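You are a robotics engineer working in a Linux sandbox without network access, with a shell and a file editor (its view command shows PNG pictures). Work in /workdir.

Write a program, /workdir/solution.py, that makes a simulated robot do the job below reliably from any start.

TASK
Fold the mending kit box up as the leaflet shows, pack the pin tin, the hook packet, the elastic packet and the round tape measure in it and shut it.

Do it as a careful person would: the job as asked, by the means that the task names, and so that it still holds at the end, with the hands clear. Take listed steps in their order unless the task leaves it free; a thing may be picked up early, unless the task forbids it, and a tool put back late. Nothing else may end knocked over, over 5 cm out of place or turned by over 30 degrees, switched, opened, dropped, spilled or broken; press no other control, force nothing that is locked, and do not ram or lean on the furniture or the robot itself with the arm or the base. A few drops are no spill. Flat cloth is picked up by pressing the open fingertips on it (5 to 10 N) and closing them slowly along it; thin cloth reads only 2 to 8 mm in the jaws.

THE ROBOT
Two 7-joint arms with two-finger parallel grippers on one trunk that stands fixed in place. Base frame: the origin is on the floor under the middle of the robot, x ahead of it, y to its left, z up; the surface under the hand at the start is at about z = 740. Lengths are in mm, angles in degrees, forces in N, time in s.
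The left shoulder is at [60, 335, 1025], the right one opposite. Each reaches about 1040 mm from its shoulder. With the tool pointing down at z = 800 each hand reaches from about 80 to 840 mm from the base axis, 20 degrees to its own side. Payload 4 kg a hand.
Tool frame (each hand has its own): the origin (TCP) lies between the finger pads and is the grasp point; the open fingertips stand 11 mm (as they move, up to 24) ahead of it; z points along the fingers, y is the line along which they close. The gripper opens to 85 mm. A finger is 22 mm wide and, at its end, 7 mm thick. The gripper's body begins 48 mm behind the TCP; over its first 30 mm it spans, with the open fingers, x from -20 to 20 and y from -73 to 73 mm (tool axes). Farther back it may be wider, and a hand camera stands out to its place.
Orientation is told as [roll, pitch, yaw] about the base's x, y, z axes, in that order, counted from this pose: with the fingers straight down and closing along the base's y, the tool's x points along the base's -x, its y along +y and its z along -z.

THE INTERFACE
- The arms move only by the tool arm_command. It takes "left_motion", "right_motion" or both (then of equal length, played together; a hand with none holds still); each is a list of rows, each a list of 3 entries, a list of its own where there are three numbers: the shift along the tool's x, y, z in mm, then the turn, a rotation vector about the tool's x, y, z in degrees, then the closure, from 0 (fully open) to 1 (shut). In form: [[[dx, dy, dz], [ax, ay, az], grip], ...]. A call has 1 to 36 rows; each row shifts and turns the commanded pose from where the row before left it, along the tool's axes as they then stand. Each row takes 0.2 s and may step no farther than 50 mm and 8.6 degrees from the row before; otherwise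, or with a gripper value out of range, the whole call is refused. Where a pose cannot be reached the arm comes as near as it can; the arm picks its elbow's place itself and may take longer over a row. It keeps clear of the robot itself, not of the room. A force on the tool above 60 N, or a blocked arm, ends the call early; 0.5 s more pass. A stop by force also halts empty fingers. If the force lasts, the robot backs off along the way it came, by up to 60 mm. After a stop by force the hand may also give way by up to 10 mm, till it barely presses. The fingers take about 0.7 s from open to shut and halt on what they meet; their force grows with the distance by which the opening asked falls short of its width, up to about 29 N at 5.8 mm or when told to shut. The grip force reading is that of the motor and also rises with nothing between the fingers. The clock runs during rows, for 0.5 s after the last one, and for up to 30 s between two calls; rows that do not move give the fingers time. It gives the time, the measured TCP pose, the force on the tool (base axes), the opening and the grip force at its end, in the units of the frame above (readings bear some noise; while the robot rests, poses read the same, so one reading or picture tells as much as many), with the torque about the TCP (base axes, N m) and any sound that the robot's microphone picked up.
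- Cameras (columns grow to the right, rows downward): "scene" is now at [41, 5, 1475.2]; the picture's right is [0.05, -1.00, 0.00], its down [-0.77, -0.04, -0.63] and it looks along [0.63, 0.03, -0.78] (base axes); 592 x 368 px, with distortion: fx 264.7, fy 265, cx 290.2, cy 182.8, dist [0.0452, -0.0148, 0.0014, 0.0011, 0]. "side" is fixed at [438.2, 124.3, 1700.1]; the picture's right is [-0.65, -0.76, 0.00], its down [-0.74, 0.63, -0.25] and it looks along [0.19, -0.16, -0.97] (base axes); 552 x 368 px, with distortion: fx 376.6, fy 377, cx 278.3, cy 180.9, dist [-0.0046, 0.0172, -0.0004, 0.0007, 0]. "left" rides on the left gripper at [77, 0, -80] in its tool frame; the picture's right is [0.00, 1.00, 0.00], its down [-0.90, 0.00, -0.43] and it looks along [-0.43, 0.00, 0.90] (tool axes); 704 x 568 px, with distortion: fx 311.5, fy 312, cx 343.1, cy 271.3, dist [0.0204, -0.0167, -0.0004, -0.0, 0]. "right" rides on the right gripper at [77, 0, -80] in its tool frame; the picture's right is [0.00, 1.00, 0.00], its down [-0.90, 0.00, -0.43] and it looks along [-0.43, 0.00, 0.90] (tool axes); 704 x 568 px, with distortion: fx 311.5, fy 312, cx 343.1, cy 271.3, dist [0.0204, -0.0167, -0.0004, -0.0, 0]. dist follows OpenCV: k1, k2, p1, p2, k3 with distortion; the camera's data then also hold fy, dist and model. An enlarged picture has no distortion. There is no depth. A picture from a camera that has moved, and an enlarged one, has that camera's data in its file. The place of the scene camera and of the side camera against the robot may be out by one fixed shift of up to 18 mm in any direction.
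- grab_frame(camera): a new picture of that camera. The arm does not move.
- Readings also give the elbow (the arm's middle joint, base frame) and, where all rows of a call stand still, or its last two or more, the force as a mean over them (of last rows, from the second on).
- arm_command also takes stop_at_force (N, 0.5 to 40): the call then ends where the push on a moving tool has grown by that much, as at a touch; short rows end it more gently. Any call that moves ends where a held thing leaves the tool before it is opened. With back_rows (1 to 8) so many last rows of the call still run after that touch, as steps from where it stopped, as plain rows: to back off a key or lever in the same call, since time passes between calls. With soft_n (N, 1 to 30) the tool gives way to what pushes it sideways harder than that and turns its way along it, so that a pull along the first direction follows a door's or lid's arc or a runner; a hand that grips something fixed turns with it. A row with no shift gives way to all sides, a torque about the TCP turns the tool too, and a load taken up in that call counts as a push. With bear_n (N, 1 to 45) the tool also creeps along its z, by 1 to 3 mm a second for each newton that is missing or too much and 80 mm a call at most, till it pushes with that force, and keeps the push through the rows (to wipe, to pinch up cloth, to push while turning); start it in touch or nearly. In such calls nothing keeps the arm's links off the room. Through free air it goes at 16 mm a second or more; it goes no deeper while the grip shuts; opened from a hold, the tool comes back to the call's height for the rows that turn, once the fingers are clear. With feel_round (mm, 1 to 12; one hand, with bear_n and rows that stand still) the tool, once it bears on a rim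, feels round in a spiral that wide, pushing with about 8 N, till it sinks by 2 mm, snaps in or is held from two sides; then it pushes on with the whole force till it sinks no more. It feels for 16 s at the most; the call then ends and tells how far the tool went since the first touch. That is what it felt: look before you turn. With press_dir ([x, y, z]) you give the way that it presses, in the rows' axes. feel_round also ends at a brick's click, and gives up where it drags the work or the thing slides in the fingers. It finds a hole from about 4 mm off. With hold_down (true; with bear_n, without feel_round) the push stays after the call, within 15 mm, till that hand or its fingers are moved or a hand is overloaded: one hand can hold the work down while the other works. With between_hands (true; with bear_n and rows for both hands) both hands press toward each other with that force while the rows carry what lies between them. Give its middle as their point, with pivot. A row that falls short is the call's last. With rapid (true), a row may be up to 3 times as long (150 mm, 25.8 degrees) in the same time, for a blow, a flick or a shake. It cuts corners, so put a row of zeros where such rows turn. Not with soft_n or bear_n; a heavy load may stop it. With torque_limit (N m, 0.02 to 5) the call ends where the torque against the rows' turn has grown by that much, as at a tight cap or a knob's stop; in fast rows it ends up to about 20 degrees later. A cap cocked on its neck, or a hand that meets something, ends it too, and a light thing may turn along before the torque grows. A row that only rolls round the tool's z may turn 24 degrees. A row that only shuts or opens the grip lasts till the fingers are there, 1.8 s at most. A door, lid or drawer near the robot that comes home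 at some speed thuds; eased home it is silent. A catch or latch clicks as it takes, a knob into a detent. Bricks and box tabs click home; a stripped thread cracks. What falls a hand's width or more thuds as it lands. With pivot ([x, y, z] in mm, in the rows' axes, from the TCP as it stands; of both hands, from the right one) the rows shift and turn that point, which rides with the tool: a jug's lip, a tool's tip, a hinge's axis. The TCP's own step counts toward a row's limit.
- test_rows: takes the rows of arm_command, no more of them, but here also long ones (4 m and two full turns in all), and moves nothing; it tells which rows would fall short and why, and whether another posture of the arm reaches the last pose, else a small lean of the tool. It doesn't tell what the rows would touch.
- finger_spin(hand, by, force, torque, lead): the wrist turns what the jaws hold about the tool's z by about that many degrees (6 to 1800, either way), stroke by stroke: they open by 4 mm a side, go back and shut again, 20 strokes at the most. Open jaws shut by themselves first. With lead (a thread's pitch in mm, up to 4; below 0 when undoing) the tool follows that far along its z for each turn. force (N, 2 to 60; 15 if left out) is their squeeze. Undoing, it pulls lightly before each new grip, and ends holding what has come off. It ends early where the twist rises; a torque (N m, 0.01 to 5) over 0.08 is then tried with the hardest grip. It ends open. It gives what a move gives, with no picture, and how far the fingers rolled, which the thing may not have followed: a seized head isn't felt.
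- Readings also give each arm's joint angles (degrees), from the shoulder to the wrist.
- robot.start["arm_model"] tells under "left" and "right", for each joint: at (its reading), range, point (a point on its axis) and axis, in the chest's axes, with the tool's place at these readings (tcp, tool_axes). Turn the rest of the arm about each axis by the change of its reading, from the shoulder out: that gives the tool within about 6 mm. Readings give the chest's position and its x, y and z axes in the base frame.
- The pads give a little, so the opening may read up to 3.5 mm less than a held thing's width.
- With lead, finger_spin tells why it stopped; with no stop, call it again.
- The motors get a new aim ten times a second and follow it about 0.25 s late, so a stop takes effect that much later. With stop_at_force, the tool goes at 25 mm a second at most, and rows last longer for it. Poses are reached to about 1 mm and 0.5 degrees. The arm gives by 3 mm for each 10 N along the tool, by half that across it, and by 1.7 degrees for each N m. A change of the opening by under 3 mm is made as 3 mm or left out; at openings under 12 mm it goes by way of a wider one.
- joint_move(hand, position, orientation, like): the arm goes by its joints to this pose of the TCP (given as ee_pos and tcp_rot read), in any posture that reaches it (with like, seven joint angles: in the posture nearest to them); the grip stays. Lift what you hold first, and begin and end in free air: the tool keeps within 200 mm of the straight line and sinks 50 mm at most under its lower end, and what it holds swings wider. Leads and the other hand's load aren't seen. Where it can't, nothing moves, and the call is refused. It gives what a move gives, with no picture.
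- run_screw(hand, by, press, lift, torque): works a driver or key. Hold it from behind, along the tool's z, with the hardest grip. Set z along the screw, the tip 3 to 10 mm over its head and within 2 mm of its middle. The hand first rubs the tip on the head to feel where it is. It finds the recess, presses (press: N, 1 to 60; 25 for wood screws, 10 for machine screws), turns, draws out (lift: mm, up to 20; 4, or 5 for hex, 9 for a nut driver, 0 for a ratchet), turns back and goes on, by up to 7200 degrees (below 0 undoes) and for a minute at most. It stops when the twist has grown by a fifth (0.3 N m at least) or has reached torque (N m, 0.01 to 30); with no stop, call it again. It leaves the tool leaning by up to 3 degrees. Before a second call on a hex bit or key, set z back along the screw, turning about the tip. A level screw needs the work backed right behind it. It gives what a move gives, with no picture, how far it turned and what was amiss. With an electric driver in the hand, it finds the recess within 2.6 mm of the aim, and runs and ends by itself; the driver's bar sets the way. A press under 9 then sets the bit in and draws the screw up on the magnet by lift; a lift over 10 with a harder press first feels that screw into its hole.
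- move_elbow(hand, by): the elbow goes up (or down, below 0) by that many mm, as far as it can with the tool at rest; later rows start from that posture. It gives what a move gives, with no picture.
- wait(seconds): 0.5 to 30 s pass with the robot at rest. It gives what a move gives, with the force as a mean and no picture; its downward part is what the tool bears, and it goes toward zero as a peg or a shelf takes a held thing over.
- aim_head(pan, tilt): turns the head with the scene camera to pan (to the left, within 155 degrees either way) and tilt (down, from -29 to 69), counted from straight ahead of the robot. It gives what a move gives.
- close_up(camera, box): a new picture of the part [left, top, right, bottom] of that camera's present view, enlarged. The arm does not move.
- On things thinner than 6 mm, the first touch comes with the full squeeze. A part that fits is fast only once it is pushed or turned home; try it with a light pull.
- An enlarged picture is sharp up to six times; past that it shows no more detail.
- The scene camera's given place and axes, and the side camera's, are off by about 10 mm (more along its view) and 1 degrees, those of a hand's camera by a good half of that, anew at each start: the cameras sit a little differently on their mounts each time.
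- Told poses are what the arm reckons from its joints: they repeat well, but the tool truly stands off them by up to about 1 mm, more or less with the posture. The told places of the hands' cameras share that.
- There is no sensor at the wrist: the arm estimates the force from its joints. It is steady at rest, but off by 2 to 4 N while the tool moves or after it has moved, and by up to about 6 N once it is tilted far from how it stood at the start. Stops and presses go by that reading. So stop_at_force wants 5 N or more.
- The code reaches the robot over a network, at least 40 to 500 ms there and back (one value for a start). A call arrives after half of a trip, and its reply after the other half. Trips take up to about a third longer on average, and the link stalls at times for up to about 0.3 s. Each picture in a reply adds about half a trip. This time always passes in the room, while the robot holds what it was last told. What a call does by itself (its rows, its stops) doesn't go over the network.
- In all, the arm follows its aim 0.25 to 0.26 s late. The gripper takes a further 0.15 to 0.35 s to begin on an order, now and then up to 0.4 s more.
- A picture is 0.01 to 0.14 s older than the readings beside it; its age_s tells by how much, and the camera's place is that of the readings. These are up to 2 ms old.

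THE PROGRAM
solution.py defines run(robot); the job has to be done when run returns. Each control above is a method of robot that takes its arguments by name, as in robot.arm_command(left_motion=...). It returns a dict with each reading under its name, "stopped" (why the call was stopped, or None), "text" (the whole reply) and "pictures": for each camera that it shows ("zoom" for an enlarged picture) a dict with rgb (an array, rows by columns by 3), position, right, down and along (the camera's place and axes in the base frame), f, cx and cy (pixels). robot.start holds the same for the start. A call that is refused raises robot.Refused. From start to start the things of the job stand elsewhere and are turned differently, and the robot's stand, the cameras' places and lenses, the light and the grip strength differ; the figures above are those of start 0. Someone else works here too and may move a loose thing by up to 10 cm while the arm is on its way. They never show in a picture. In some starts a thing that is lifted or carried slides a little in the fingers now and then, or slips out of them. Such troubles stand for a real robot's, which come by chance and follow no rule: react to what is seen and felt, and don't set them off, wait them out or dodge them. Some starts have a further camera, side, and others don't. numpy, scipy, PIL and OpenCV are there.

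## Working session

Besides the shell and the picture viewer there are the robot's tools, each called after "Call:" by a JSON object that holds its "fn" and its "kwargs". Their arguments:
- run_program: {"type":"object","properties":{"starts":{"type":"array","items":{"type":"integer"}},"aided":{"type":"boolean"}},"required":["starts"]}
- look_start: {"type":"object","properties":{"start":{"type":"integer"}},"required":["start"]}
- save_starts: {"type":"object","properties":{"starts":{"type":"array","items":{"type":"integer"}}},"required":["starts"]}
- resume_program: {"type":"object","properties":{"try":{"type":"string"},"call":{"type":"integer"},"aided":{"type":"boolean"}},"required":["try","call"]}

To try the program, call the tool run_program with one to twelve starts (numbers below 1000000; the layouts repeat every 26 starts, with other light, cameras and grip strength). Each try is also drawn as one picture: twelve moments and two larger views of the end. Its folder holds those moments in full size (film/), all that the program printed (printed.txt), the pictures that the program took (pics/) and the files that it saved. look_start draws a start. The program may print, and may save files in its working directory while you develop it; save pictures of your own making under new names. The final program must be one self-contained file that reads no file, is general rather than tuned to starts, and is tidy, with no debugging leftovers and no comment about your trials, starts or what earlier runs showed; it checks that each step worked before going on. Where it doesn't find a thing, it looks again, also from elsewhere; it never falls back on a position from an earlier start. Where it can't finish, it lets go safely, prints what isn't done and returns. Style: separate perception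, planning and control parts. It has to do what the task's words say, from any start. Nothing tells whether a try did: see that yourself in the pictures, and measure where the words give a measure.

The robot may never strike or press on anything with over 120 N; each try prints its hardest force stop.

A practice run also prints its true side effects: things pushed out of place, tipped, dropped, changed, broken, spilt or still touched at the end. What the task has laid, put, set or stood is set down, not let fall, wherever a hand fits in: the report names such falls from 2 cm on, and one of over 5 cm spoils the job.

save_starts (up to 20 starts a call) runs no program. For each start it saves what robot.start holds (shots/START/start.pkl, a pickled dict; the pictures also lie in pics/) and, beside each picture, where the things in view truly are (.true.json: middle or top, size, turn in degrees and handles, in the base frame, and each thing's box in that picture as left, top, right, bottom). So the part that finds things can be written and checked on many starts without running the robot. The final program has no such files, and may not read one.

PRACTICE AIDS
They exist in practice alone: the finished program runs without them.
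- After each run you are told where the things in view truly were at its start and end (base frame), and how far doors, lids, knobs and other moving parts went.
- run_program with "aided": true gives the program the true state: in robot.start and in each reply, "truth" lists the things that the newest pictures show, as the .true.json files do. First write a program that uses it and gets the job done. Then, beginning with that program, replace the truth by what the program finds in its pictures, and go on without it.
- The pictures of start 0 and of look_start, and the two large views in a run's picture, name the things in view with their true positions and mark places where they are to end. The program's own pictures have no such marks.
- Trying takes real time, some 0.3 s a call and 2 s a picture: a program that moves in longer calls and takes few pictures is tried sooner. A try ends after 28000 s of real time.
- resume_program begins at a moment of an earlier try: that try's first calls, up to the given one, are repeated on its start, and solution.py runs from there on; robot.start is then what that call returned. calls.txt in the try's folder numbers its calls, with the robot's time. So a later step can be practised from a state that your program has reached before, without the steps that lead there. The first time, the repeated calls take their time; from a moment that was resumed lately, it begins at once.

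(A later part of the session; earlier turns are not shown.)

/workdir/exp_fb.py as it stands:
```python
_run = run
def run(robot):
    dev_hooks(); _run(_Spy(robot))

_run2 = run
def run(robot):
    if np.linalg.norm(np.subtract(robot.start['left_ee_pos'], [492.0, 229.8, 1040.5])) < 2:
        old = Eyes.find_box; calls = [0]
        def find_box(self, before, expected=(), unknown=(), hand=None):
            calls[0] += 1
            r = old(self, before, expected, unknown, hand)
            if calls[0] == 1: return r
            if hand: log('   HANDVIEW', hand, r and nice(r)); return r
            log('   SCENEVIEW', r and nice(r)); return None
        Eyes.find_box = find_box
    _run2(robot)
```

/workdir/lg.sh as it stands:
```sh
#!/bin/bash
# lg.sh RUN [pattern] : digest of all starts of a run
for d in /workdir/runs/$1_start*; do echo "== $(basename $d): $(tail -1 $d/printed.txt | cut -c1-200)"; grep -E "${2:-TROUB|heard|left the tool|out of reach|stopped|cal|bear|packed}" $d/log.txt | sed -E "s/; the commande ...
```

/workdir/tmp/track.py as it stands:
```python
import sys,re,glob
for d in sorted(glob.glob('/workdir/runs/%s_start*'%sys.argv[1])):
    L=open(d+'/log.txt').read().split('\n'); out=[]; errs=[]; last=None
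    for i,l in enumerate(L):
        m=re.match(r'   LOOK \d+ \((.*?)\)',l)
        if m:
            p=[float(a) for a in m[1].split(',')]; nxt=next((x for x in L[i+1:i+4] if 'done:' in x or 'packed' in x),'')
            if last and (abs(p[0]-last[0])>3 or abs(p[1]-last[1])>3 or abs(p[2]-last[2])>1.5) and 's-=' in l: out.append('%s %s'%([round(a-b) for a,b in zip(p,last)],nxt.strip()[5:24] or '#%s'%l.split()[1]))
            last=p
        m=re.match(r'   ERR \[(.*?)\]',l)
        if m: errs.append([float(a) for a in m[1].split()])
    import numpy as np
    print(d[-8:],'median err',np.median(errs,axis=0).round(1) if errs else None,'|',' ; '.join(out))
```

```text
truly, at the start (base frame, mm): mending kit box middle [602.0, -92.0, 741.0], turned 11.0 degrees; pin tin middle [425.0, -279.0, 749.0], turned 60.0 degrees; mending kit box inside top [601.0, -90.0, 743.0], turned 11.0 degrees; hook packet middle [559.0, -412.0, 749.0], turned -43.0 degrees; elastic packet middle [561.0, 340.0, 749.0], turned 126.0 degrees; round tape measure middle [434.0, 266.0, 749.0], turned 175.0 degrees; mending kit box lid flap middle [547.0, 191.0, 741.0], turned to 0.0 degrees (shut 90.0, open 0.0); mending kit box lid middle [564.0, 102.0, 741.0], turned to 0.0 degrees (shut 90.0, open 0.0); mending kit box left lid wing middle [465.0, 86.0, 741.0], turned to 0.0 degrees (shut 90.0, open 0.0); mending kit box left front ear middle [512.0, -214.0, 741.0], turned to -0.0 degrees (shut 90.0, open 0.0); mending kit box right lid wing middle [663.0, 124.0, 741.0], turned to 0.0 degrees (shut 90.0, open 0.0); mending kit box back wall middle [583.0, 7.0, 741.0], turned to -0.0 degrees (shut 90.0, open 0.0); mending kit box left back ear middle [474.0, -14.0, 741.0], turned to 0.0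 degrees (shut 90.0, open 0.0); mending kit box inner wall middle [631.0, -246.0, 741.0], turned to 0.0 degrees (shut 90.0, open 0.0); mending kit box left side middle [492.0, -113.0, 741.0], turned to 0.0 degrees (shut 90.0, open 0.0); mending kit box wall top middle [626.0, -219.0, 741.0], turned to -0.0 degrees (shut 90.0, open 0.0)
truly, at the end (base frame, mm): mending kit box middle [536.0, -54.0, 741.0], turned 0.0 degrees; pin tin middle [501.0, -17.0, 752.0], turned 75.0 degrees; mending kit box inside top [536.0, -52.0, 743.0], turned 0.0 degrees; elastic packet middle [572.0, -78.0, 752.0], turned -180.0 degrees; round tape measure middle [568.0, -16.0, 752.0], turned 160.0 degrees; mending kit box left front ear middle [479.0, -127.0, 766.0], turned to 89.6 degrees (shut 90.0, open 0.0); mending kit box wall top middle [536.0, -127.0, 790.0], turned to 92.4 degrees (shut 90.0, open 0.0); mending kit box front wall middle [536.0, -130.0, 766.0], turned to 89.4 degrees (shut 90.0, open 0.0); mending kit box inner wall middle [536.0, -123.0, 766.0], turned to 86.7 degrees (shut 90.0, open 0.0); mending kit box lid flap middle [536.0, -119.0, 764.0], turned to 84.6 degrees (shut 90.0, open 0.0)
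truly, parts that move: mending kit box lid flap turns from 90 (shut) to 0 (open) degrees: 0 at the start, 0 to 104.3 on the way, 84.6 at the end; mending kit box lid turns from 90 (shut) to 0 (open) degrees: 0 at the start, -0.5 to 95 on the way, 95 at the end; mending kit box left lid wing turns from 90 (shut) to 0 (open) degrees: 0 at the start, 0 to 159 on the way, 92 at the end; mending kit box left front ear turns from 90 (shut) to 0 (open) degrees: -0 at the start, -77.6 to 153.9 on the way, 89.6 at the end; mending kit box right lid wing turns from 90 (shut) to 0 (open) degrees: 0 at the start, 0 to 159.2 on the way, 91.9 at the end; mending kit box back wall turns from 90 (shut) to 0 (open) degrees: -0 at the start, -0.9 to 90.5 on the way, 87.6 at the end; mending kit box left back ear turns from 90 (shut) to 0 (open) degrees: 0 at the start, -77.6 to 150.9 on the way, 89.4 at the end; mending kit box inner wall turns from 90 (shut) to 0 (open) degrees: 0 at the start, 0 to 108.5 on the way, 86.7 at the end
The box is folded, packed and shut.

start 524: the program ran to its end; ended at 815 s after 377 calls; force stops 0; side effects: none; picture: runs/041_start524/film.png
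truly, at the start (base frame, mm): mending kit box middle [566.0, 155.0, 741.0], turned -180.0 degrees; pin tin middle [696.0, -175.0, 749.0], turned -166.0 degrees; mending kit box inside top [566.0, 153.0, 743.0], turned -180.0 degrees; hook packet middle [717.0, -265.0, 749.0], turned 105.0 degrees; elastic packet middle [620.0, 424.0, 749.0], turned 35.0 degrees; round tape measure middle [584.0, 538.0, 749.0], turned 101.0 degrees; mending kit box inner wall middle [565.0, 311.0, 741.0], turned to 0.0 degrees (shut 90.0, open 0.0); mending kit box wall top middle [565.0, 284.0, 741.0], turned to -0.0 degrees (shut 90.0, open 0.0); mending kit box front wall middle [566.0, 256.0, 741.0], turned to -0.0 degrees (shut 90.0, open 0.0); mending kit box right front ear middle [455.0, 256.0, 741.0], turned to -0.0 degrees (shut 90.0, open 0.0); mending kit box left front ear middle [677.0, 258.0, 741.0], turned to -0.0 degrees (shut 90.0, open 0.0); mending kit box right lid wing middle [467.0, -46.0, 741.0], turned to 0.0 degrees (shut 90.0, open 0.0); mending kit box right side middle [455.0, 154.0, 741.0], turned to -0.0 degrees (shut 90.0, open 0.0); mending kit box right back ear middle [456.0, 53.0, 741.0], turned to 0.0 degrees (shut 90.0, open 0.0); mending kit box left side middle [678.0, 156.0, 741.0], turned to 0.0 degrees (shut 90.0, open 0.0); mending kit box lid middle [568.0, -42.0, 741.0], turned to 0.0 degrees (shut 90.0, open 0.0)
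truly, at the end (base frame, mm): mending kit box middle [552.0, 60.0, 741.0], turned -179.0 degrees; pin tin middle [516.0, 19.0, 752.0], turned -151.0 degrees; mending kit box inside top [552.0, 59.0, 743.0], turned -179.0 degrees; hook packet middle [512.0, 83.0, 752.0], turned 2.0 degrees; round tape measure middle [584.0, 24.0, 752.0], turned 87.0 degrees; mending kit box right front ear middle [493.0, 132.0, 766.0], turned to 89.6 degrees (shut 90.0, open 0.0); mending kit box wall top middle [550.0, 134.0, 790.0], turned to 92.7 degrees (shut 90.0, open 0.0); mending kit box front wall middle [550.0, 137.0, 766.0], turned to 89.4 degrees (shut 90.0, open 0.0); mending kit box inner wall middle [550.0, 130.0, 766.0], turned to 86.5 degrees (shut 90.0, open 0.0); mending kit box lid flap middle [550.0, 125.0, 764.0], turned to 84.6 degrees (shut 90.0, open 0.0)
truly, parts that move: mending kit box inner wall turns from 90 (shut) to 0 (open) degrees: 0 at the start, 0 to 109.2 on the way, 86.5 at the end; mending kit box wall top turns from 90 (shut) to 0 (open) degrees: -0 at the start, -0.6 to 98.4 on the way, 92.7 at the end; mending kit box front wall turns from 90 (shut) to 0 (open) degrees: -0 at the start, -0 to 90.5 on the way, 89.4 at the end; mending kit box right front ear turns from 90 (shut) to 0 (open) degrees: -0 at the start, -77.9 to 153.9 on the way, 89.6 at the end; mending kit box left front ear turns from 90 (shut) to 0 (open) degrees: -0 at the start, -78 to 152.9 on the way, 89.6 at the end; mending kit box right lid wing turns from 90 (shut) to 0 (open) degrees: 0 at the start, 0 to 158.4 on the way, 91.8 at the end; mending kit box right side turns from 90 (shut) to 0 (open) degrees: -0 at the start, -0 to 160.8 on the way, 90.1 at the end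; mending kit box right back ear turns from 90 (shut) to 0 (open) degrees: 0 at the start, -77.8 to 151.1 on the way, 89.4 at the end
The box is folded, packed and shut.

start 534: the program ran to its end; ended at 862 s after 404 calls; force stops 0; side effects: none; picture: runs/041_start534/film.png
truly, at the start (base frame, mm): mending kit box middle [621.0, 58.0, 741.0], turned 166.0 degrees; pin tin middle [609.0, -307.0, 749.0], turned 61.0 degrees; mending kit box inside top [620.0, 56.0, 743.0], turned 166.0 degrees; hook packet middle [735.0, -240.0, 749.0], turned 128.0 degrees; elastic packet middle [791.0, 282.0, 749.0], turned -34.0 degrees; round tape measure middle [644.0, 375.0, 749.0], turned -56.0 degrees; mending kit box right front ear middle [537.0, 184.0, 741.0], turned to -0.0 degrees (shut 90.0, open 0.0); mending kit box right side middle [513.0, 84.0, 741.0], turned to -0.0 degrees (shut 90.0, open 0.0); mending kit box lid middle [574.0, -134.0, 741.0], turned to -0.0 degrees (shut 90.0, open 0.0); mending kit box right lid wing middle [475.0, -113.0, 741.0], turned to 0.0 degrees (shut 90.0, open 0.0); mending kit box lid flap middle [552.0, -223.0, 741.0], turned to 0.0 degrees (shut 90.0, open 0.0); mending kit box wall top middle [651.0, 183.0, 741.0], turned to -0.0 degrees (shut 90.0, open 0.0); mending kit box front wall middle [645.0, 156.0, 741.0], turned to -0.0 degrees (shut 90.0, open 0.0); mending kit box inner wall middle [658.0, 210.0, 741.0], turned to 0.0 degrees (shut 90.0, open 0.0); mending kit box back wall middle [596.0, -41.0, 741.0], turned to -0.0 degrees (shut 90.0, open 0.0); mending kit box left lid wing middle [671.0, -161.0, 741.0], turned to 0.0 degrees (shut 90.0, open 0.0)
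truly, at the end (base frame, mm): mending kit box middle [569.0, 56.0, 741.0], turned 178.0 degrees; pin tin middle [532.0, 19.0, 752.0], turned 75.0 degrees; mending kit box inside top [569.0, 54.0, 743.0], turned 178.0 degrees; hook packet middle [530.0, 82.0, 752.0], turned -2.0 degrees; elastic packet middle [604.0, 79.0, 752.0], turned -2.0 degrees; round tape measure middle [598.0, 18.0, 752.0], turned -73.0 degrees; mending kit box right front ear middle [514.0, 132.0, 766.0], turned to 89.6 degrees (shut 90.0, open 0.0); mending kit box wall top middle [571.0, 130.0, 790.0], turned to 92.5 degrees (shut 90.0, open 0.0); mending kit box front wall middle [572.0, 133.0, 766.0], turned to 89.4 degrees (shut 90.0, open 0.0)
truly, parts that move: mending kit box right front ear turns from 90 (shut) to 0 (open) degrees: -0 at the start, -77.7 to 154 on the way, 89.6 at the end; mending kit box right side turns from 90 (shut) to 0 (open) degrees: -0 at the start, -0.6 to 160.8 on the way, 89.9 at the end; mending kit box lid turns from 90 (shut) to 0 (open) degrees: -0 at the start, -0.5 to 95 on the way, 95 at the end; mending kit box right lid wing turns from 90 (shut) to 0 (open) degrees: 0 at the start, 0 to 157.5 on the way, 91.8 at the end; mending kit box lid flap turns from 90 (shut) to 0 (open) degrees: 0 at the start, 0 to 108.9 on the way, 84.6 at the end; mending kit box wall top turns from 90 (shut) to 0 (open) degrees: -0 at the start, -0.1 to 98.5 on the way, 92.5 at the end; mending kit box front wall turns from 90 (shut) to 0 (open) degrees: -0 at the start, -0 to 90.5 on the way, 89.4 at the end; mending kit box inner wall turns from 90 (shut) to 0 (open) degrees: 0 at the start, 0 to 109.2 on the way, 86.6 at the end
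The box is folded, packed and shut.

start 17: the program ran to its end; ended at 937 s after 402 calls; force stops 0; side effects: none; picture: runs/041_start17/film.png
truly, at the start (base frame, mm): mending kit box middle [646.0, 76.0, 741.0], turned -12.0 degrees; pin tin middle [569.0, -191.0, 749.0], turned -22.0 degrees; mending kit box inside top [647.0, 78.0, 743.0], turned -12.0 degrees; hook packet middle [672.0, -341.0, 749.0], turned 31.0 degrees; elastic packet middle [766.0, 426.0, 749.0], turned -121.0 degrees; round tape measure middle [856.0, 333.0, 749.0], turned -48.0 degrees; mending kit box left front ear middle [516.0, 0.0, 741.0], turned to -0.0 degrees (shut 90.0, open 0.0); mending kit box inner wall middle [613.0, -76.0, 741.0], turned to 0.0 degrees (shut 90.0, open 0.0); mending kit box wall top middle [619.0, -50.0, 741.0], turned to -0.0 degrees (shut 90.0, open 0.0); mending kit box front wall middle [625.0, -22.0, 741.0], turned to -0.0 degrees (shut 90.0, open 0.0); mending kit box left side middle [538.0, 101.0, 741.0], turned to 0.0 degrees (shut 90.0, open 0.0); mending kit box right front ear middle [733.0, -48.0, 741.0], turned to -0.0 degrees (shut 90.0, open 0.0)
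truly, at the end (base frame, mm): mending kit box middle [570.0, -45.0, 741.0], turned -1.0 degrees; pin tin middle [536.0, -4.0, 752.0], turned -9.0 degrees; mending kit box inside top [570.0, -43.0, 743.0], turned -1.0 degrees; hook packet middle [530.0, -67.0, 752.0], turned -1.0 degrees; elastic packet middle [605.0, -70.0, 752.0], turned -1.0 degrees; round tape measure middle [602.0, -8.0, 752.0], turned -64.0 degrees; mending kit box left front ear middle [511.0, -117.0, 766.0], turned to 89.6 degrees (shut 90.0, open 0.0); mending kit box wall top middle [568.0, -118.0, 790.0], turned to 92.9 degrees (shut 90.0, open 0.0)
truly, parts that move: mending kit box left front ear turns from 90 (shut) to 0 (open) degrees: -0 at the start, -76.7 to 154.3 on the way, 89.6 at the end; mending kit box inner wall turns from 90 (shut) to 0 (open) degrees: 0 at the start, 0 to 109.3 on the way, 86.3 at the end; mending kit box wall top turns from 90 (shut) to 0 (open) degrees: -0 at the start, -0.6 to 98.4 on the way, 92.9 at the end; mending kit box front wall turns from 90 (shut) to 0 (open) degrees: -0 at the start, -0 to 90.6 on the way, 89.4 at the end; mending kit box left side turns from 90 (shut) to 0 (open) degrees: 0 at the start, -0.3 to 160.5 on the way, 89.7 at the end; mending kit box right front ear turns from 90 (shut) to 0 (open) degrees: -0 at the start, -77.1 to 152.8 on the way, 89.6 at the end; mending kit box left lid wing turns from 90 (shut) to 0 (open) degrees: 0 at the start, 0 to 158.4 on the way, 92.1 at the end; mending kit box left back ear turns from 90 (shut) to 0 (open) degrees: 0 at the start, -76.7 to 150.9 on the way, 89.4 at the end
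The box is folded, packed and shut.

start 19: the program ran to its end; ended at 390 s after 191 calls; force stops 0; side effects: none; picture: runs/041_start19/film.png
truly, at the start (base frame, mm): mending kit box middle [567.0, 6.0, 741.0], turned -4.0 degrees; pin tin middle [607.0, -267.0, 749.0], turned -136.0 degrees; mending kit box inside top [567.0, 8.0, 743.0], turned -4.0 degrees; hook packet middle [570.0, -367.0, 749.0], turned -100.0 degrees; elastic packet middle [680.0, 417.0, 749.0], turned -139.0 degrees; round tape measure middle [546.0, 451.0, 749.0], turned 98.0 degrees; mending kit box left lid wing middle [480.0, 213.0, 741.0], turned to 0.0 degrees (shut 90.0, open 0.0); mending kit box lid middle [580.0, 203.0, 741.0], turned to 0.0 degrees (shut 90.0, open 0.0); mending kit box lid flap middle [586.0, 295.0, 741.0], turned to 0.0 degrees (shut 90.0, open 0.0); mending kit box inner wall middle [557.0, -150.0, 741.0], turned to 0.0 degrees (shut 90.0, open 0.0); mending kit box left back ear middle [463.0, 114.0, 741.0], turned to 0.0 degrees (shut 90.0, open 0.0); mending kit box wall top middle [559.0, -122.0, 741.0], turned to -0.0 degrees (shut 90.0, open 0.0); mending kit box back wall middle [574.0, 107.0, 741.0], turned to -0.0 degrees (shut 90.0, open 0.0); mending kit box front wall middle [560.0, -95.0, 741.0], turned to -0.0 degrees (shut 90.0, open 0.0); mending kit box left front ear middle [450.0, -89.0, 741.0], turned to -0.0 degrees (shut 90.0, open 0.0); mending kit box right lid wing middle [681.0, 200.0, 741.0], turned to 0.0 degrees (shut 90.0, open 0.0)
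truly, at the end (base frame, mm): mending kit box middle [545.0, -44.0, 742.0], turned -1.0 degrees; pin tin middle [640.0, -292.0, 749.0], turned -136.0 degrees; mending kit box inside top [545.0, -43.0, 743.0], turned -1.0 degrees; hook packet middle [575.0, -435.0, 749.0], turned -100.0 degrees; elastic packet middle [680.0, 417.0, 749.0], turned -139.0 degrees; round tape measure middle [546.0, 451.0, 749.0], turned 98.0 degrees; mending kit box lid flap middle [549.0, 244.0, 741.0], turned to 0.0 degrees (shut 90.0, open 0.0); mending kit box inner wall middle [542.0, -201.0, 742.0], turned to 0.1 degrees (shut 90.0, open 0.0); mending kit box left lid wing middle [447.0, 158.0, 742.0], turned to 0.0 degrees (shut 90.0, open 0.0); mending kit box wall top middle [543.0, -173.0, 742.0], turned to -0.1 degrees (shut 90.0, open 0.0); mending kit box lid middle [548.0, 153.0, 742.0], turned to -0.0 degrees (shut 90.0, open 0.0); mending kit box left front ear middle [483.0, -111.0, 769.0], turned to 100.4 degrees (shut 90.0, open 0.0); mending kit box front wall middle [543.0, -146.0, 742.0], turned to 0.0 degrees (shut 90.0, open 0.0)
truly, parts that move: mending kit box left lid wing turns from 90 (shut) to 0 (open) degrees: 0 at the start, 0 to 0 on the way, 0 at the end; mending kit box lid turns from 90 (shut) to 0 (open) degrees: 0 at the start, -0.1 to 0 on the way, -0 at the end; mending kit box lid flap turns from 90 (shut) to 0 (open) degrees: 0 at the start, 0 to 0 on the way, 0 at the end; mending kit box inner wall turns from 90 (shut) to 0 (open) degrees: 0 at the start, 0 to 0.1 on the way, 0.1 at the end; mending kit box left back ear turns from 90 (shut) to 0 (open) degrees: 0 at the start, -77.5 to 0 on the way, -43 at the end; mending kit box wall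 top turns from 90 (shut) to 0 (open) degrees: -0 at the start, -0.1 to -0 on the way, -0.1 at the end; mending kit box back wall turns from 90 (shut) to 0 (open) degrees: -0 at the start, -0 to 0.3 on the way, 0 at the end; mending kit box front wall turns from 90 (shut) to 0 (open) degrees: -0 at the start, -0 to -0 on the way, 0 at the end
Stopped: a front ear does not stay in. Not done: folding in the front ears; raising the front wall; locking the inner wall; folding in the back ears; raising the back wall; folding the lid's wings and flap; packing the pin tin; packing the hook packet; packing the elastic packet; packing the tape measure; checking the contents; shutting the lid.

start 553: the program ran to its end; ended at 995 s after 441 calls; force stops 0; side effects: none; picture: runs/041_start553/film.png
truly, at the start (base frame, mm): mending kit box middle [589.0, 69.0, 741.0], turned -142.0 degrees; pin tin middle [776.0, -447.0, 749.0], turned -173.0 degrees; mending kit box inside top [591.0, 68.0, 743.0], turned -142.0 degrees; hook packet middle [852.0, -282.0, 749.0], turned 168.0 degrees; elastic packet middle [501.0, 393.0, 749.0], turned 150.0 degrees; round tape measure middle [785.0, 262.0, 749.0], turned 60.0 degrees; mending kit box right back ear middle [565.0, -79.0, 741.0], turned to 0.0 degrees (shut 90.0, open 0.0); mending kit box right lid wing middle [635.0, -150.0, 741.0], turned to 0.0 degrees (shut 90.0, open 0.0); mending kit box inner wall middle [492.0, 192.0, 741.0], turned to 0.0 degrees (shut 90.0, open 0.0); mending kit box wall top middle [509.0, 171.0, 741.0], turned to -0.0 degrees (shut 90.0, open 0.0); mending kit box front wall middle [527.0, 149.0, 741.0], turned to -0.0 degrees (shut 90.0, open 0.0); mending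 kit box right side middle [502.0, 0.0, 741.0], turned to 0.0 degrees (shut 90.0, open 0.0); mending kit box left front ear middle [613.0, 218.0, 741.0], turned to -0.0 degrees (shut 90.0, open 0.0); mending kit box lid middle [712.0, -85.0, 741.0], turned to 0.0 degrees (shut 90.0, open 0.0); mending kit box right front ear middle [439.0, 81.0, 741.0], turned to -0.0 degrees (shut 90.0, open 0.0); mending kit box back wall middle [652.0, -10.0, 741.0], turned to -0.0 degrees (shut 90.0, open 0.0)
truly, at the end (base frame, mm): mending kit box middle [552.0, 48.0, 741.0], turned -178.0 degrees; pin tin middle [517.0, 7.0, 752.0], turned -156.0 degrees; mending kit box inside top [552.0, 46.0, 743.0], turned -178.0 degrees; hook packet middle [515.0, 70.0, 752.0], turned 2.0 degrees; elastic packet middle [588.0, 74.0, 752.0], turned -177.0 degrees; round tape measure middle [586.0, 13.0, 752.0], turned 46.0 degrees; mending kit box right front ear middle [491.0, 119.0, 766.0], turned to 89.6 degrees (shut 90.0, open 0.0); mending kit box wall top middle [549.0, 121.0, 790.0], turned to 92.5 degrees (shut 90.0, open 0.0); mending kit box front wall middle [549.0, 125.0, 766.0], turned to 89.4 degrees (shut 90.0, open 0.0)
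truly, parts that move: mending kit box right back ear turns from 90 (shut) to 0 (open) degrees: 0 at the start, -77.7 to 150.7 on the way, 89.4 at the end; mending kit box right lid wing turns from 90 (shut) to 0 (open) degrees: 0 at the start, 0 to 156.5 on the way, 90.5 at the end; mending kit box inner wall turns from 90 (shut) to 0 (open) degrees: 0 at the start, 0 to 109.6 on the way, 86.6 at the end; mending kit box wall top turns from 90 (shut) to 0 (open) degrees: -0 at the start, -1 to 98.4 on the way, 92.5 at the end; mending kit box front wall turns from 90 (shut) to 0 (open) degrees: -0 at the start, -0 to 90.6 on the way, 89.4 at the end; mending kit box right side turns from 90 (shut) to 0 (open) degrees: 0 at the start, 0 to 160.7 on the way, 89.7 at the end; mending kit box left front ear turns from 90 (shut) to 0 (open) degrees: -0 at the start, -78.3 to 152.8 on the way, 89.6 at the end; mending kit box lid turns from 90 (shut) to 0 (open) degrees: 0 at the start, -0.5 to 95 on the way, 95 at the end
The box is folded, packed and shut.
```

```bash
cd /workdir
grep -E "VIEW|ERR|TROUB|done" runs/041_start19/log.txt | cut -c1-170 | tail -32; python3 tmp/track.py 041; ./lg.sh 041 "TROUB|out of reach|cal " 150 | grep -v "^==.*shut\.$" | cut -c1-150
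```

```text
   ERR [-0.5  1.3  0. ] {}
   SCENEVIEW (567.1,7.2,-3.7) 
   HANDVIEW left (567.0,8.1,-3.7) 
   ERR [-0.4  1.2  0. ] {}
   SCENEVIEW (547.4,-43.8,0.9) 
   HANDVIEW right (547.9,-44.9,0.9) 
   ERR [-0.1 -0.4  0. ] {}
   SCENEVIEW (547.7,-44.1,0.9) 
   HANDVIEW right (548.2,-45.5,0.9) 
   ERR [ 0.  -0.8  0. ] {}
   SCENEVIEW (548.0,-44.1,1.1) fe-=-43 be-=-43 s-=92
   HANDVIEW right (547.6,-45.4,1.2) fe-=-43 be-=-43 s-=94
   ERR [-0.7 -0.7 -0. ] {}
   done: a side does not stay up
   SCENEVIEW (546.2,-44.9,0.2) fe-=-43 be-=-43 s-=94 fe+=-43 be+=-43 s+=95
   HANDVIEW right (546.9,-46.2,0.1) fe-=-43 be-=-43 s-=94 fe+=-43 be+=-43 s+=94
   ERR [ 0.  -0.7  0.1] {}
   done: a side does not stay up
   SCENEVIEW (548.0,-46.1,0.2) fe-=-43 be-=-43 s-=94 fe+=100 be+=-43 s+=90
   HANDVIEW right (548.5,-47.4,0.3) fe-=-43 be-=-43 s-=94 fe+=89 be+=-43 s+=90
   ERR [-0.3 -0.7  0. ] {}
   done: a front ear does not stay in
   SCENEVIEW (545.6,-47.2,-1.0) fe-=92 be-=-43 s-=90 fe+=89 be+=-43 s+=90
   HANDVIEW right (546.1,-48.4,-0.9) fe-=5 be-=-43 s-=90 fe+=89 be+=-43 s+=90
   ERR [-0.3 -0.7  0.1] {'left front ear': 89.3}
   SCENEVIEW (545.8,-46.7,-1.0) fe-=102 be-=-43 s-=90 fe+=89 be+=-43 s+=90
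   HANDVIEW right (546.6,-48.1,-0.9) fe-=4 be-=-43 s-=90 fe+=89 be+=-43 s+=90
   ERR [ 0.1 -0.7  0.1] {'left side': 82.7, 'left front ear': 99.3}
   SCENEVIEW (546.1,-46.6,-1.1) fe-=103 be-=-43 s-=90 fe+=89 be+=-43 s+=90
   HANDVIEW right (546.8,-48.2,-1.0) fe-=4 be-=-43 s-=90 fe+=89 be+=-43 s+=90
   ERR [ 0.1 -0.8  0.2] {'left side': 82.7, 'left front ear': 100.4}
   TROUBLE a front ear does not stay in
1_start1 median err [-0.1  0.8 -0.1] | [0, -3, 0] d hook packet [-37. ; [-1, -5, -1]  the lid's flap doe
_start13 median err [-1.2  0.5  0. ] | [0, -3, 0] d hook packet [-39. ; [0, -4, -1] d elastic packet [  ; [0, -4, 0]  the lid's flap doe
_start17 median err [-0.8  0.8 -0.2] | [1, 3, 0]  a back ear does no ; [0, -3, 0] d hook packet [-39. ; [-1, -6, 0]  the lid's flap doe
_start19 median err [-0.2 -0.7  0. ] | 
1_start4 median err [-1.  -0.1 -0.2] | [0, 5, 0]  the lid's flap doe
start522 median err [-0.2  0.2  0.1] | [0, 4, 0]  the lid's flap doe
start524 median err [-1.  -0.3  0.1] | [-1, 4, 0] d hook packet [-39. ; [0, 3, 0]  the lid's flap doe
start534 median err [-0.4  0.6  0. ] | [-1, -1, -2]  a back ear does no ; [0, 4, 0]  the lid's flap doe
start536 median err [-0.7  0.  -0.2] | [0, -4, 0]  the lid's flap doe
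start553 median err [-0.1 -0.7 -0.1] | [0, 4, 0] d hook packet [-36.
start565 median err [-1.4  0.9  0. ] | [-2, -1, -2]  a front ear does n ; [-1, -8, 0]  the lid's flap doe
1_start6 median err [ 0.2 -0.2  0. ] | [-1, 4, 1]  a back ear does no ; [-1, -5, 0]  the lid's flap doe
   cal [285, 115, 122, 143, 177, 120, 133, 154, 170]
   cal [315, 93, 121, 119, 149, 127, 132, 129, 177]
   cal [286, 113, 101, 132, 177, 103, 122, 148, 190]
== 041_start19: Stopped: a front ear does not stay in. Not done: folding in the front ears; raising the front wall; locking the inner wall; folding in
   cal [285, 118, 133, 107, 129, 106, 121, 132, 137]
   TROUBLE a front ear does not stay in
   cal [259, 90, 134, 86, 122, 90, 145, 92, 135]
   cal [307, 95, 107, 136, 162, 117, 113, 127, 159]
   cal [275, 88, 91, 94, 124, 107, 92, 83, 139]
   cal [237, 103, 64, 82, 119, 75, 60, 87, 130]
   cal [306, 109, 126, 132, 122, 119, 135, 132, 123]
   cal [263, 79, 101, 118, 157, 149, 149, 117, 155]
   cal [284, 131, 144, 111, 137, 106, 125, 128, 130]
   cal [283, 91, 121, 128, 153, 129, 123, 147, 175]
```

```bash
cd /workdir && ls && cat final.sh && wc -l src/* && diff -rq src tmp/src039
```

```text
exp.py
exp_fb.py
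exp_lag.py
final.sh
kin.py
lg.sh
lib0.py
mk.sh
pics
runs
shots
solution.py
src
start0
tmp
#!/bin/bash
cd /workdir; cat src/[0-9]*.py > solution.py; python3 -c "import solution"
  111 src/10_base.py
  134 src/20_model.py
  303 src/30_see.py
   69 src/35_eyes.py
  184 src/40_plan.py
  110 src/45_paths.py
  157 src/50_arms.py
  249 src/55_handle.py
  302 src/60_fold.py
   25 src/90_main.py
  111 src/dev.py
 1755 total
```

```bash
cd /workdir && cat src/10_base.py src/20_model.py
```

```text
import re

import cv2
import numpy as np
from scipy.spatial import cKDTree
from scipy.spatial.transform import Rotation

# ---------------------------------------------------------------- geometry
DOWN = np.diag([-1.0, 1.0, -1.0])
UP = np.array([0.0, 0.0, 1.0])
HANDS = ("left", "right")
SIGN = {"left": 1, "right": -1}
OPEN = 85.2
NOMINAL_TABLE = 740.0


class Trouble(Exception):
    """A step did not come out as it should."""


def vec(*a):
    return np.array(a, float)


def unit(v):
    return v / np.linalg.norm(v, axis=-1, keepdims=True)


def turn(axis, deg):
    x, y, z = unit(vec(*axis))
    K = np.array([[0, -z, y], [z, 0, -x], [-y, x, 0]])
    return np.eye(3) + sind(deg) * K + (1 - cosd(deg)) * K @ K


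def rot_x(deg):
    return turn((1, 0, 0), deg)


def rot_y(deg):
    return turn((0, 1, 0), deg)


def rot_z(deg):
    return turn((0, 0, 1), deg)


def rotvec(R):
    return np.degrees(Rotation.from_matrix(R).as_rotvec())


def from_rotvec(deg):
    return Rotation.from_rotvec(np.radians(deg)).as_matrix()


def from_rpy(rpy):
    return Rotation.from_euler("xyz", rpy, degrees=True).as_matrix() @ DOWN


def sind(deg):
    return np.sin(np.radians(deg))


def cosd(deg):
    return np.cos(np.radians(deg))


def wrap(deg, span=360.0):
    return (deg + span / 2) % span - span / 2


def tool(yaw, lean_v=0.0, lean_u=0.0):
    """Tool axes: turned by yaw from fingers-down, the wrist then leaning towards +v and +u."""
    return rot_y(lean_u) @ rot_x(-lean_v) @ rot_z(yaw) @ DOWN


def tip_length(width):
    """How far the fingertips stand ahead of the TCP at this opening."""
    return np.sqrt(57.5 ** 2 - (width / 2 - 5.7) ** 2) - 32.8


def pad_corner(R, width, side):
    """Offset from the TCP of the lowest point of the face of the pad that lies towards `side`."""
    x, y, z = R.T
    sign = np.sign(y @ side) if width > 0 else 0.0
    lean = abs(x[2]) / np.hypot(x[2], z[2])
    across = -np.sign(x[2]) * (9.0 * min(1.0, lean / 0.1) + 2.0 * lean)
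    ahead = tip_length(width) - 2.0 + 2.0 * np.sqrt(1 - lean ** 2)
    return x * across + y * sign * width / 2 + z * ahead


class Frame:
    """The box's frame: u away from the robot, v towards the lid, z up from the table.

    With the lid on the right this frame is left-handed, so that one plan serves both ways round.
    """

    def __init__(self, x, y, yaw, side, z):
        self.x, self.y, self.yaw, self.side, self.z = x, y, yaw, side, z
        self.axes = rot_z(yaw) @ np.diag([1.0, side, 1.0])
        self.origin = vec(x, y, z)
        self.lid_hand, self.front_hand = ("left", "right") if side > 0 else ("right", "left")

    def point(self, p):
        return self.origin + np.asarray(p, float) @ self.axes.T

    def local(self, p):
        return (np.asarray(p, float) - self.origin) @ self.axes

    def pose(self, p, R):
        return self.point(p), self.axes @ R @ np.diag([1.0, self.side, 1.0])

# ---------------------------------------------------------------- the blank
CARD = 3.0
NEAR, FAR = -1, 1


def both_sides(half):
    """A symmetric outline from its half with u > 0."""
    return half + [(-u, v) for u, v in reversed(half)]


def blank_panels():
    """name: (parent, a point on the crease, the direction away from the crease, the outline), lying flat."""
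    panels = {
        "floor": (None, (0, 76.5), (0, -1), both_sides([(86.5, -76.5), (86.5, 76.5)])),
        "front": ("floor", (0, -76.5), (0, -1), both_sides([(86.5, -125.5), (86.5, -76.5)])),
        "rim": ("front", (0, -125.5), (0, -1), both_sides([(83.5, -132.2), (83.5, -125.5)])),
        "inner": ("rim", (0, -132.2), (0, -1),
                  both_sides([(30, -178.6), (33, -181.6), (60, -181.6), (63, -178.6), (81, -178.6), (83.5, -132.2)])),
        "back": ("floor", (0, 76.5), (0, 1), both_sides([(86.5, 76.5), (86.5, 125.5)])),
        "lid": ("back", (0, 125.5), (0, 1), both_sides([(82, 125.5), (82, 268.6)])),
        "flap": ("lid", (0, 268.6), (0, 1), both_sides([(77.5, 268.6), (66.4, 308.9)])),
    }
    for s in (NEAR, FAR):
        def mirrored(points):
            return [(s * u, v) for u, v in points[::s]]
        panels["side", s] = ("floor", (s * 86.5, 0), (s, 0), mirrored([(86.5, -73), (136, -73), (136, 73), (86.5, 73)]))
        panels["front ear", s] = (("side", s), (s * 110, -73), (0, -1),
                                  mirrored([(89.5, -132.6), (124, -132.6), (134, -112.5), (134, -73), (89.5, -73)]))
        panels["back ear", s] = (("side", s), (s * 110, 73), (0, 1),
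                                 mirrored([(89.5, 73), (134, 73), (134, 109.6), (124, 129.6), (89.5, 129.6)]))
        panels["wing", s] = ("lid", (s * 82, 197), (s, 0),
                             mirrored([(82, 131), (97.2, 137.5), (107.8, 148.7), (116.5, 162), (123.6, 177.8),
                                       (123.6, 245.3), (82, 262.3)]))
    return panels


PANELS = blank_panels()


def panel_pose(name, angles):
    """Rotation and shift that take a point of the flat blank to its place with the creases at these angles."""
    parent, point, out, _ = PANELS[name]
    R0, t0 = panel_pose(parent, angles) if parent else (np.eye(3), np.zeros(3))
    R = turn((out[1], -out[0], 0), angles.get(name, 0.0))
    pivot = vec(*point, CARD / 2)
    return R0 @ R, R0 @ (pivot - R @ pivot) + t0


def outer_face(name, spot, angles):
    """Where a spot of a panel's outer face is, and the face's normal."""
    R, t = panel_pose(name, angles)
    return R @ vec(*spot, 0) + t, -R[:, 2]


def carried_by(crease):
    """The panels that move with a crease."""
    return [crease] + [n for name, panel in PANELS.items() if panel[0] == crease for n in carried_by(name)]


def panel_chart():
    """A chart of the flat blank, two cells to the millimetre, that holds each panel's number (-1: no card)."""
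    chart = np.full((600, 1040), -1, np.int32)
    for number, (_, _, _, outline) in enumerate(PANELS.values()):
        cv2.fillPoly(chart, [np.round((vec(*outline) + (150, 195)) * 2).astype(np.int32)[:, ::-1]], number)
    return chart


CHART = panel_chart()


def panel_at(uv):
    cell = np.clip(np.nan_to_num((uv + (150, 195)) * 2 + 0.5), 0, vec(*CHART.shape) - 1).astype(int)
    return CHART[cell[..., 0], cell[..., 1]]


def outline_points(spacing=5.0):
    """Points along all outlines: their panel's number, place, outward normal, and whether the card is cut there."""
    rows = []
    for number, (_, _, _, outline) in enumerate(PANELS.values()):
        for a, b in zip(vec(*outline), np.roll(outline, -1, 0)):
            length = np.linalg.norm(b - a)
            normal = vec(b[1] - a[1], a[0] - b[0]) / length
            if cv2.pointPolygonTest(np.float32(outline), tuple((a + b) / 2 + normal * 0.3), False) > 0:
                normal = -normal
            count = int(length / spacing)
            rows += [[number, *(a + (b - a) * (i + 0.5) / count), 0, *normal, 0] for i in range(count)]
    rows = np.array(rows)
    return rows[:, 0].astype(int), rows[:, 1:4], rows[:, 4:], panel_at(rows[:, 1:3] + rows[:, 4:6]) < 0


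EDGE_PANEL, EDGE_PLACE, EDGE_NORMAL, EDGE_CUT = outline_points()


class Box:
    """Where the box is and how far each crease is folded; the floor's angle is its tilt about the back crease."""

    def __init__(self, frame, angles=()):
        self.frame, self.angles = frame, dict(angles)

    def panels(self):
        """Rotation and shift from the flat blank to the base frame, for all panels."""
        R, t = map(np.array, zip(*(panel_pose(name, self.angles) for name in PANELS)))
        return self.frame.axes @ R, self.frame.point(t)

    def place(self, panel, points):
        R, t = self.panels()
        return np.einsum("nij,nj->ni", R[panel], points) + t[panel]

    def depth(self, eye, rays, levels):
        """How far along each ray the first panel is met, taken at these levels of the card's thickness."""
        nearest = np.full(len(rays), np.inf)
        for number, (R, t) in enumerate(zip(*self.panels())):
            start, way = (eye - t) @ R, rays @ R
            for level in levels:
                along = (level - start[2]) / np.where(np.abs(way[:, 2]) < 1e-9, 1e-9, way[:, 2])
                met = panel_at(start[:2] + way[:, :2] * along[:, None]) == number
                nearest[met] = np.minimum(nearest[met], along[met])
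        return nearest

    def changed(self, by=(0, 0, 0), angles=()):
        """This box shifted by x, y and yaw, with some creases at other angles."""
        f = self.frame
        return Box(Frame(f.x + by[0], f.y + by[1], f.yaw + by[2], f.side, f.z), {**self.angles, **dict(angles)})


# name: (length, width, whether it is round, colour as log(red / green) and log(blue / green))
ITEMS = {
    "pin tin": (48.0, 48.0, True, (1.1, -0.18)),
    "hook packet": (56.0, 38.0, False, (-0.51, 0.55)),
    "elastic packet": (66.0, 36.0, False, (-0.68, -0.46)),
    "tape measure": (50.0, 50.0, True, (0.62, -0.89)),
}
ITEM_HEIGHT = 18.0
```

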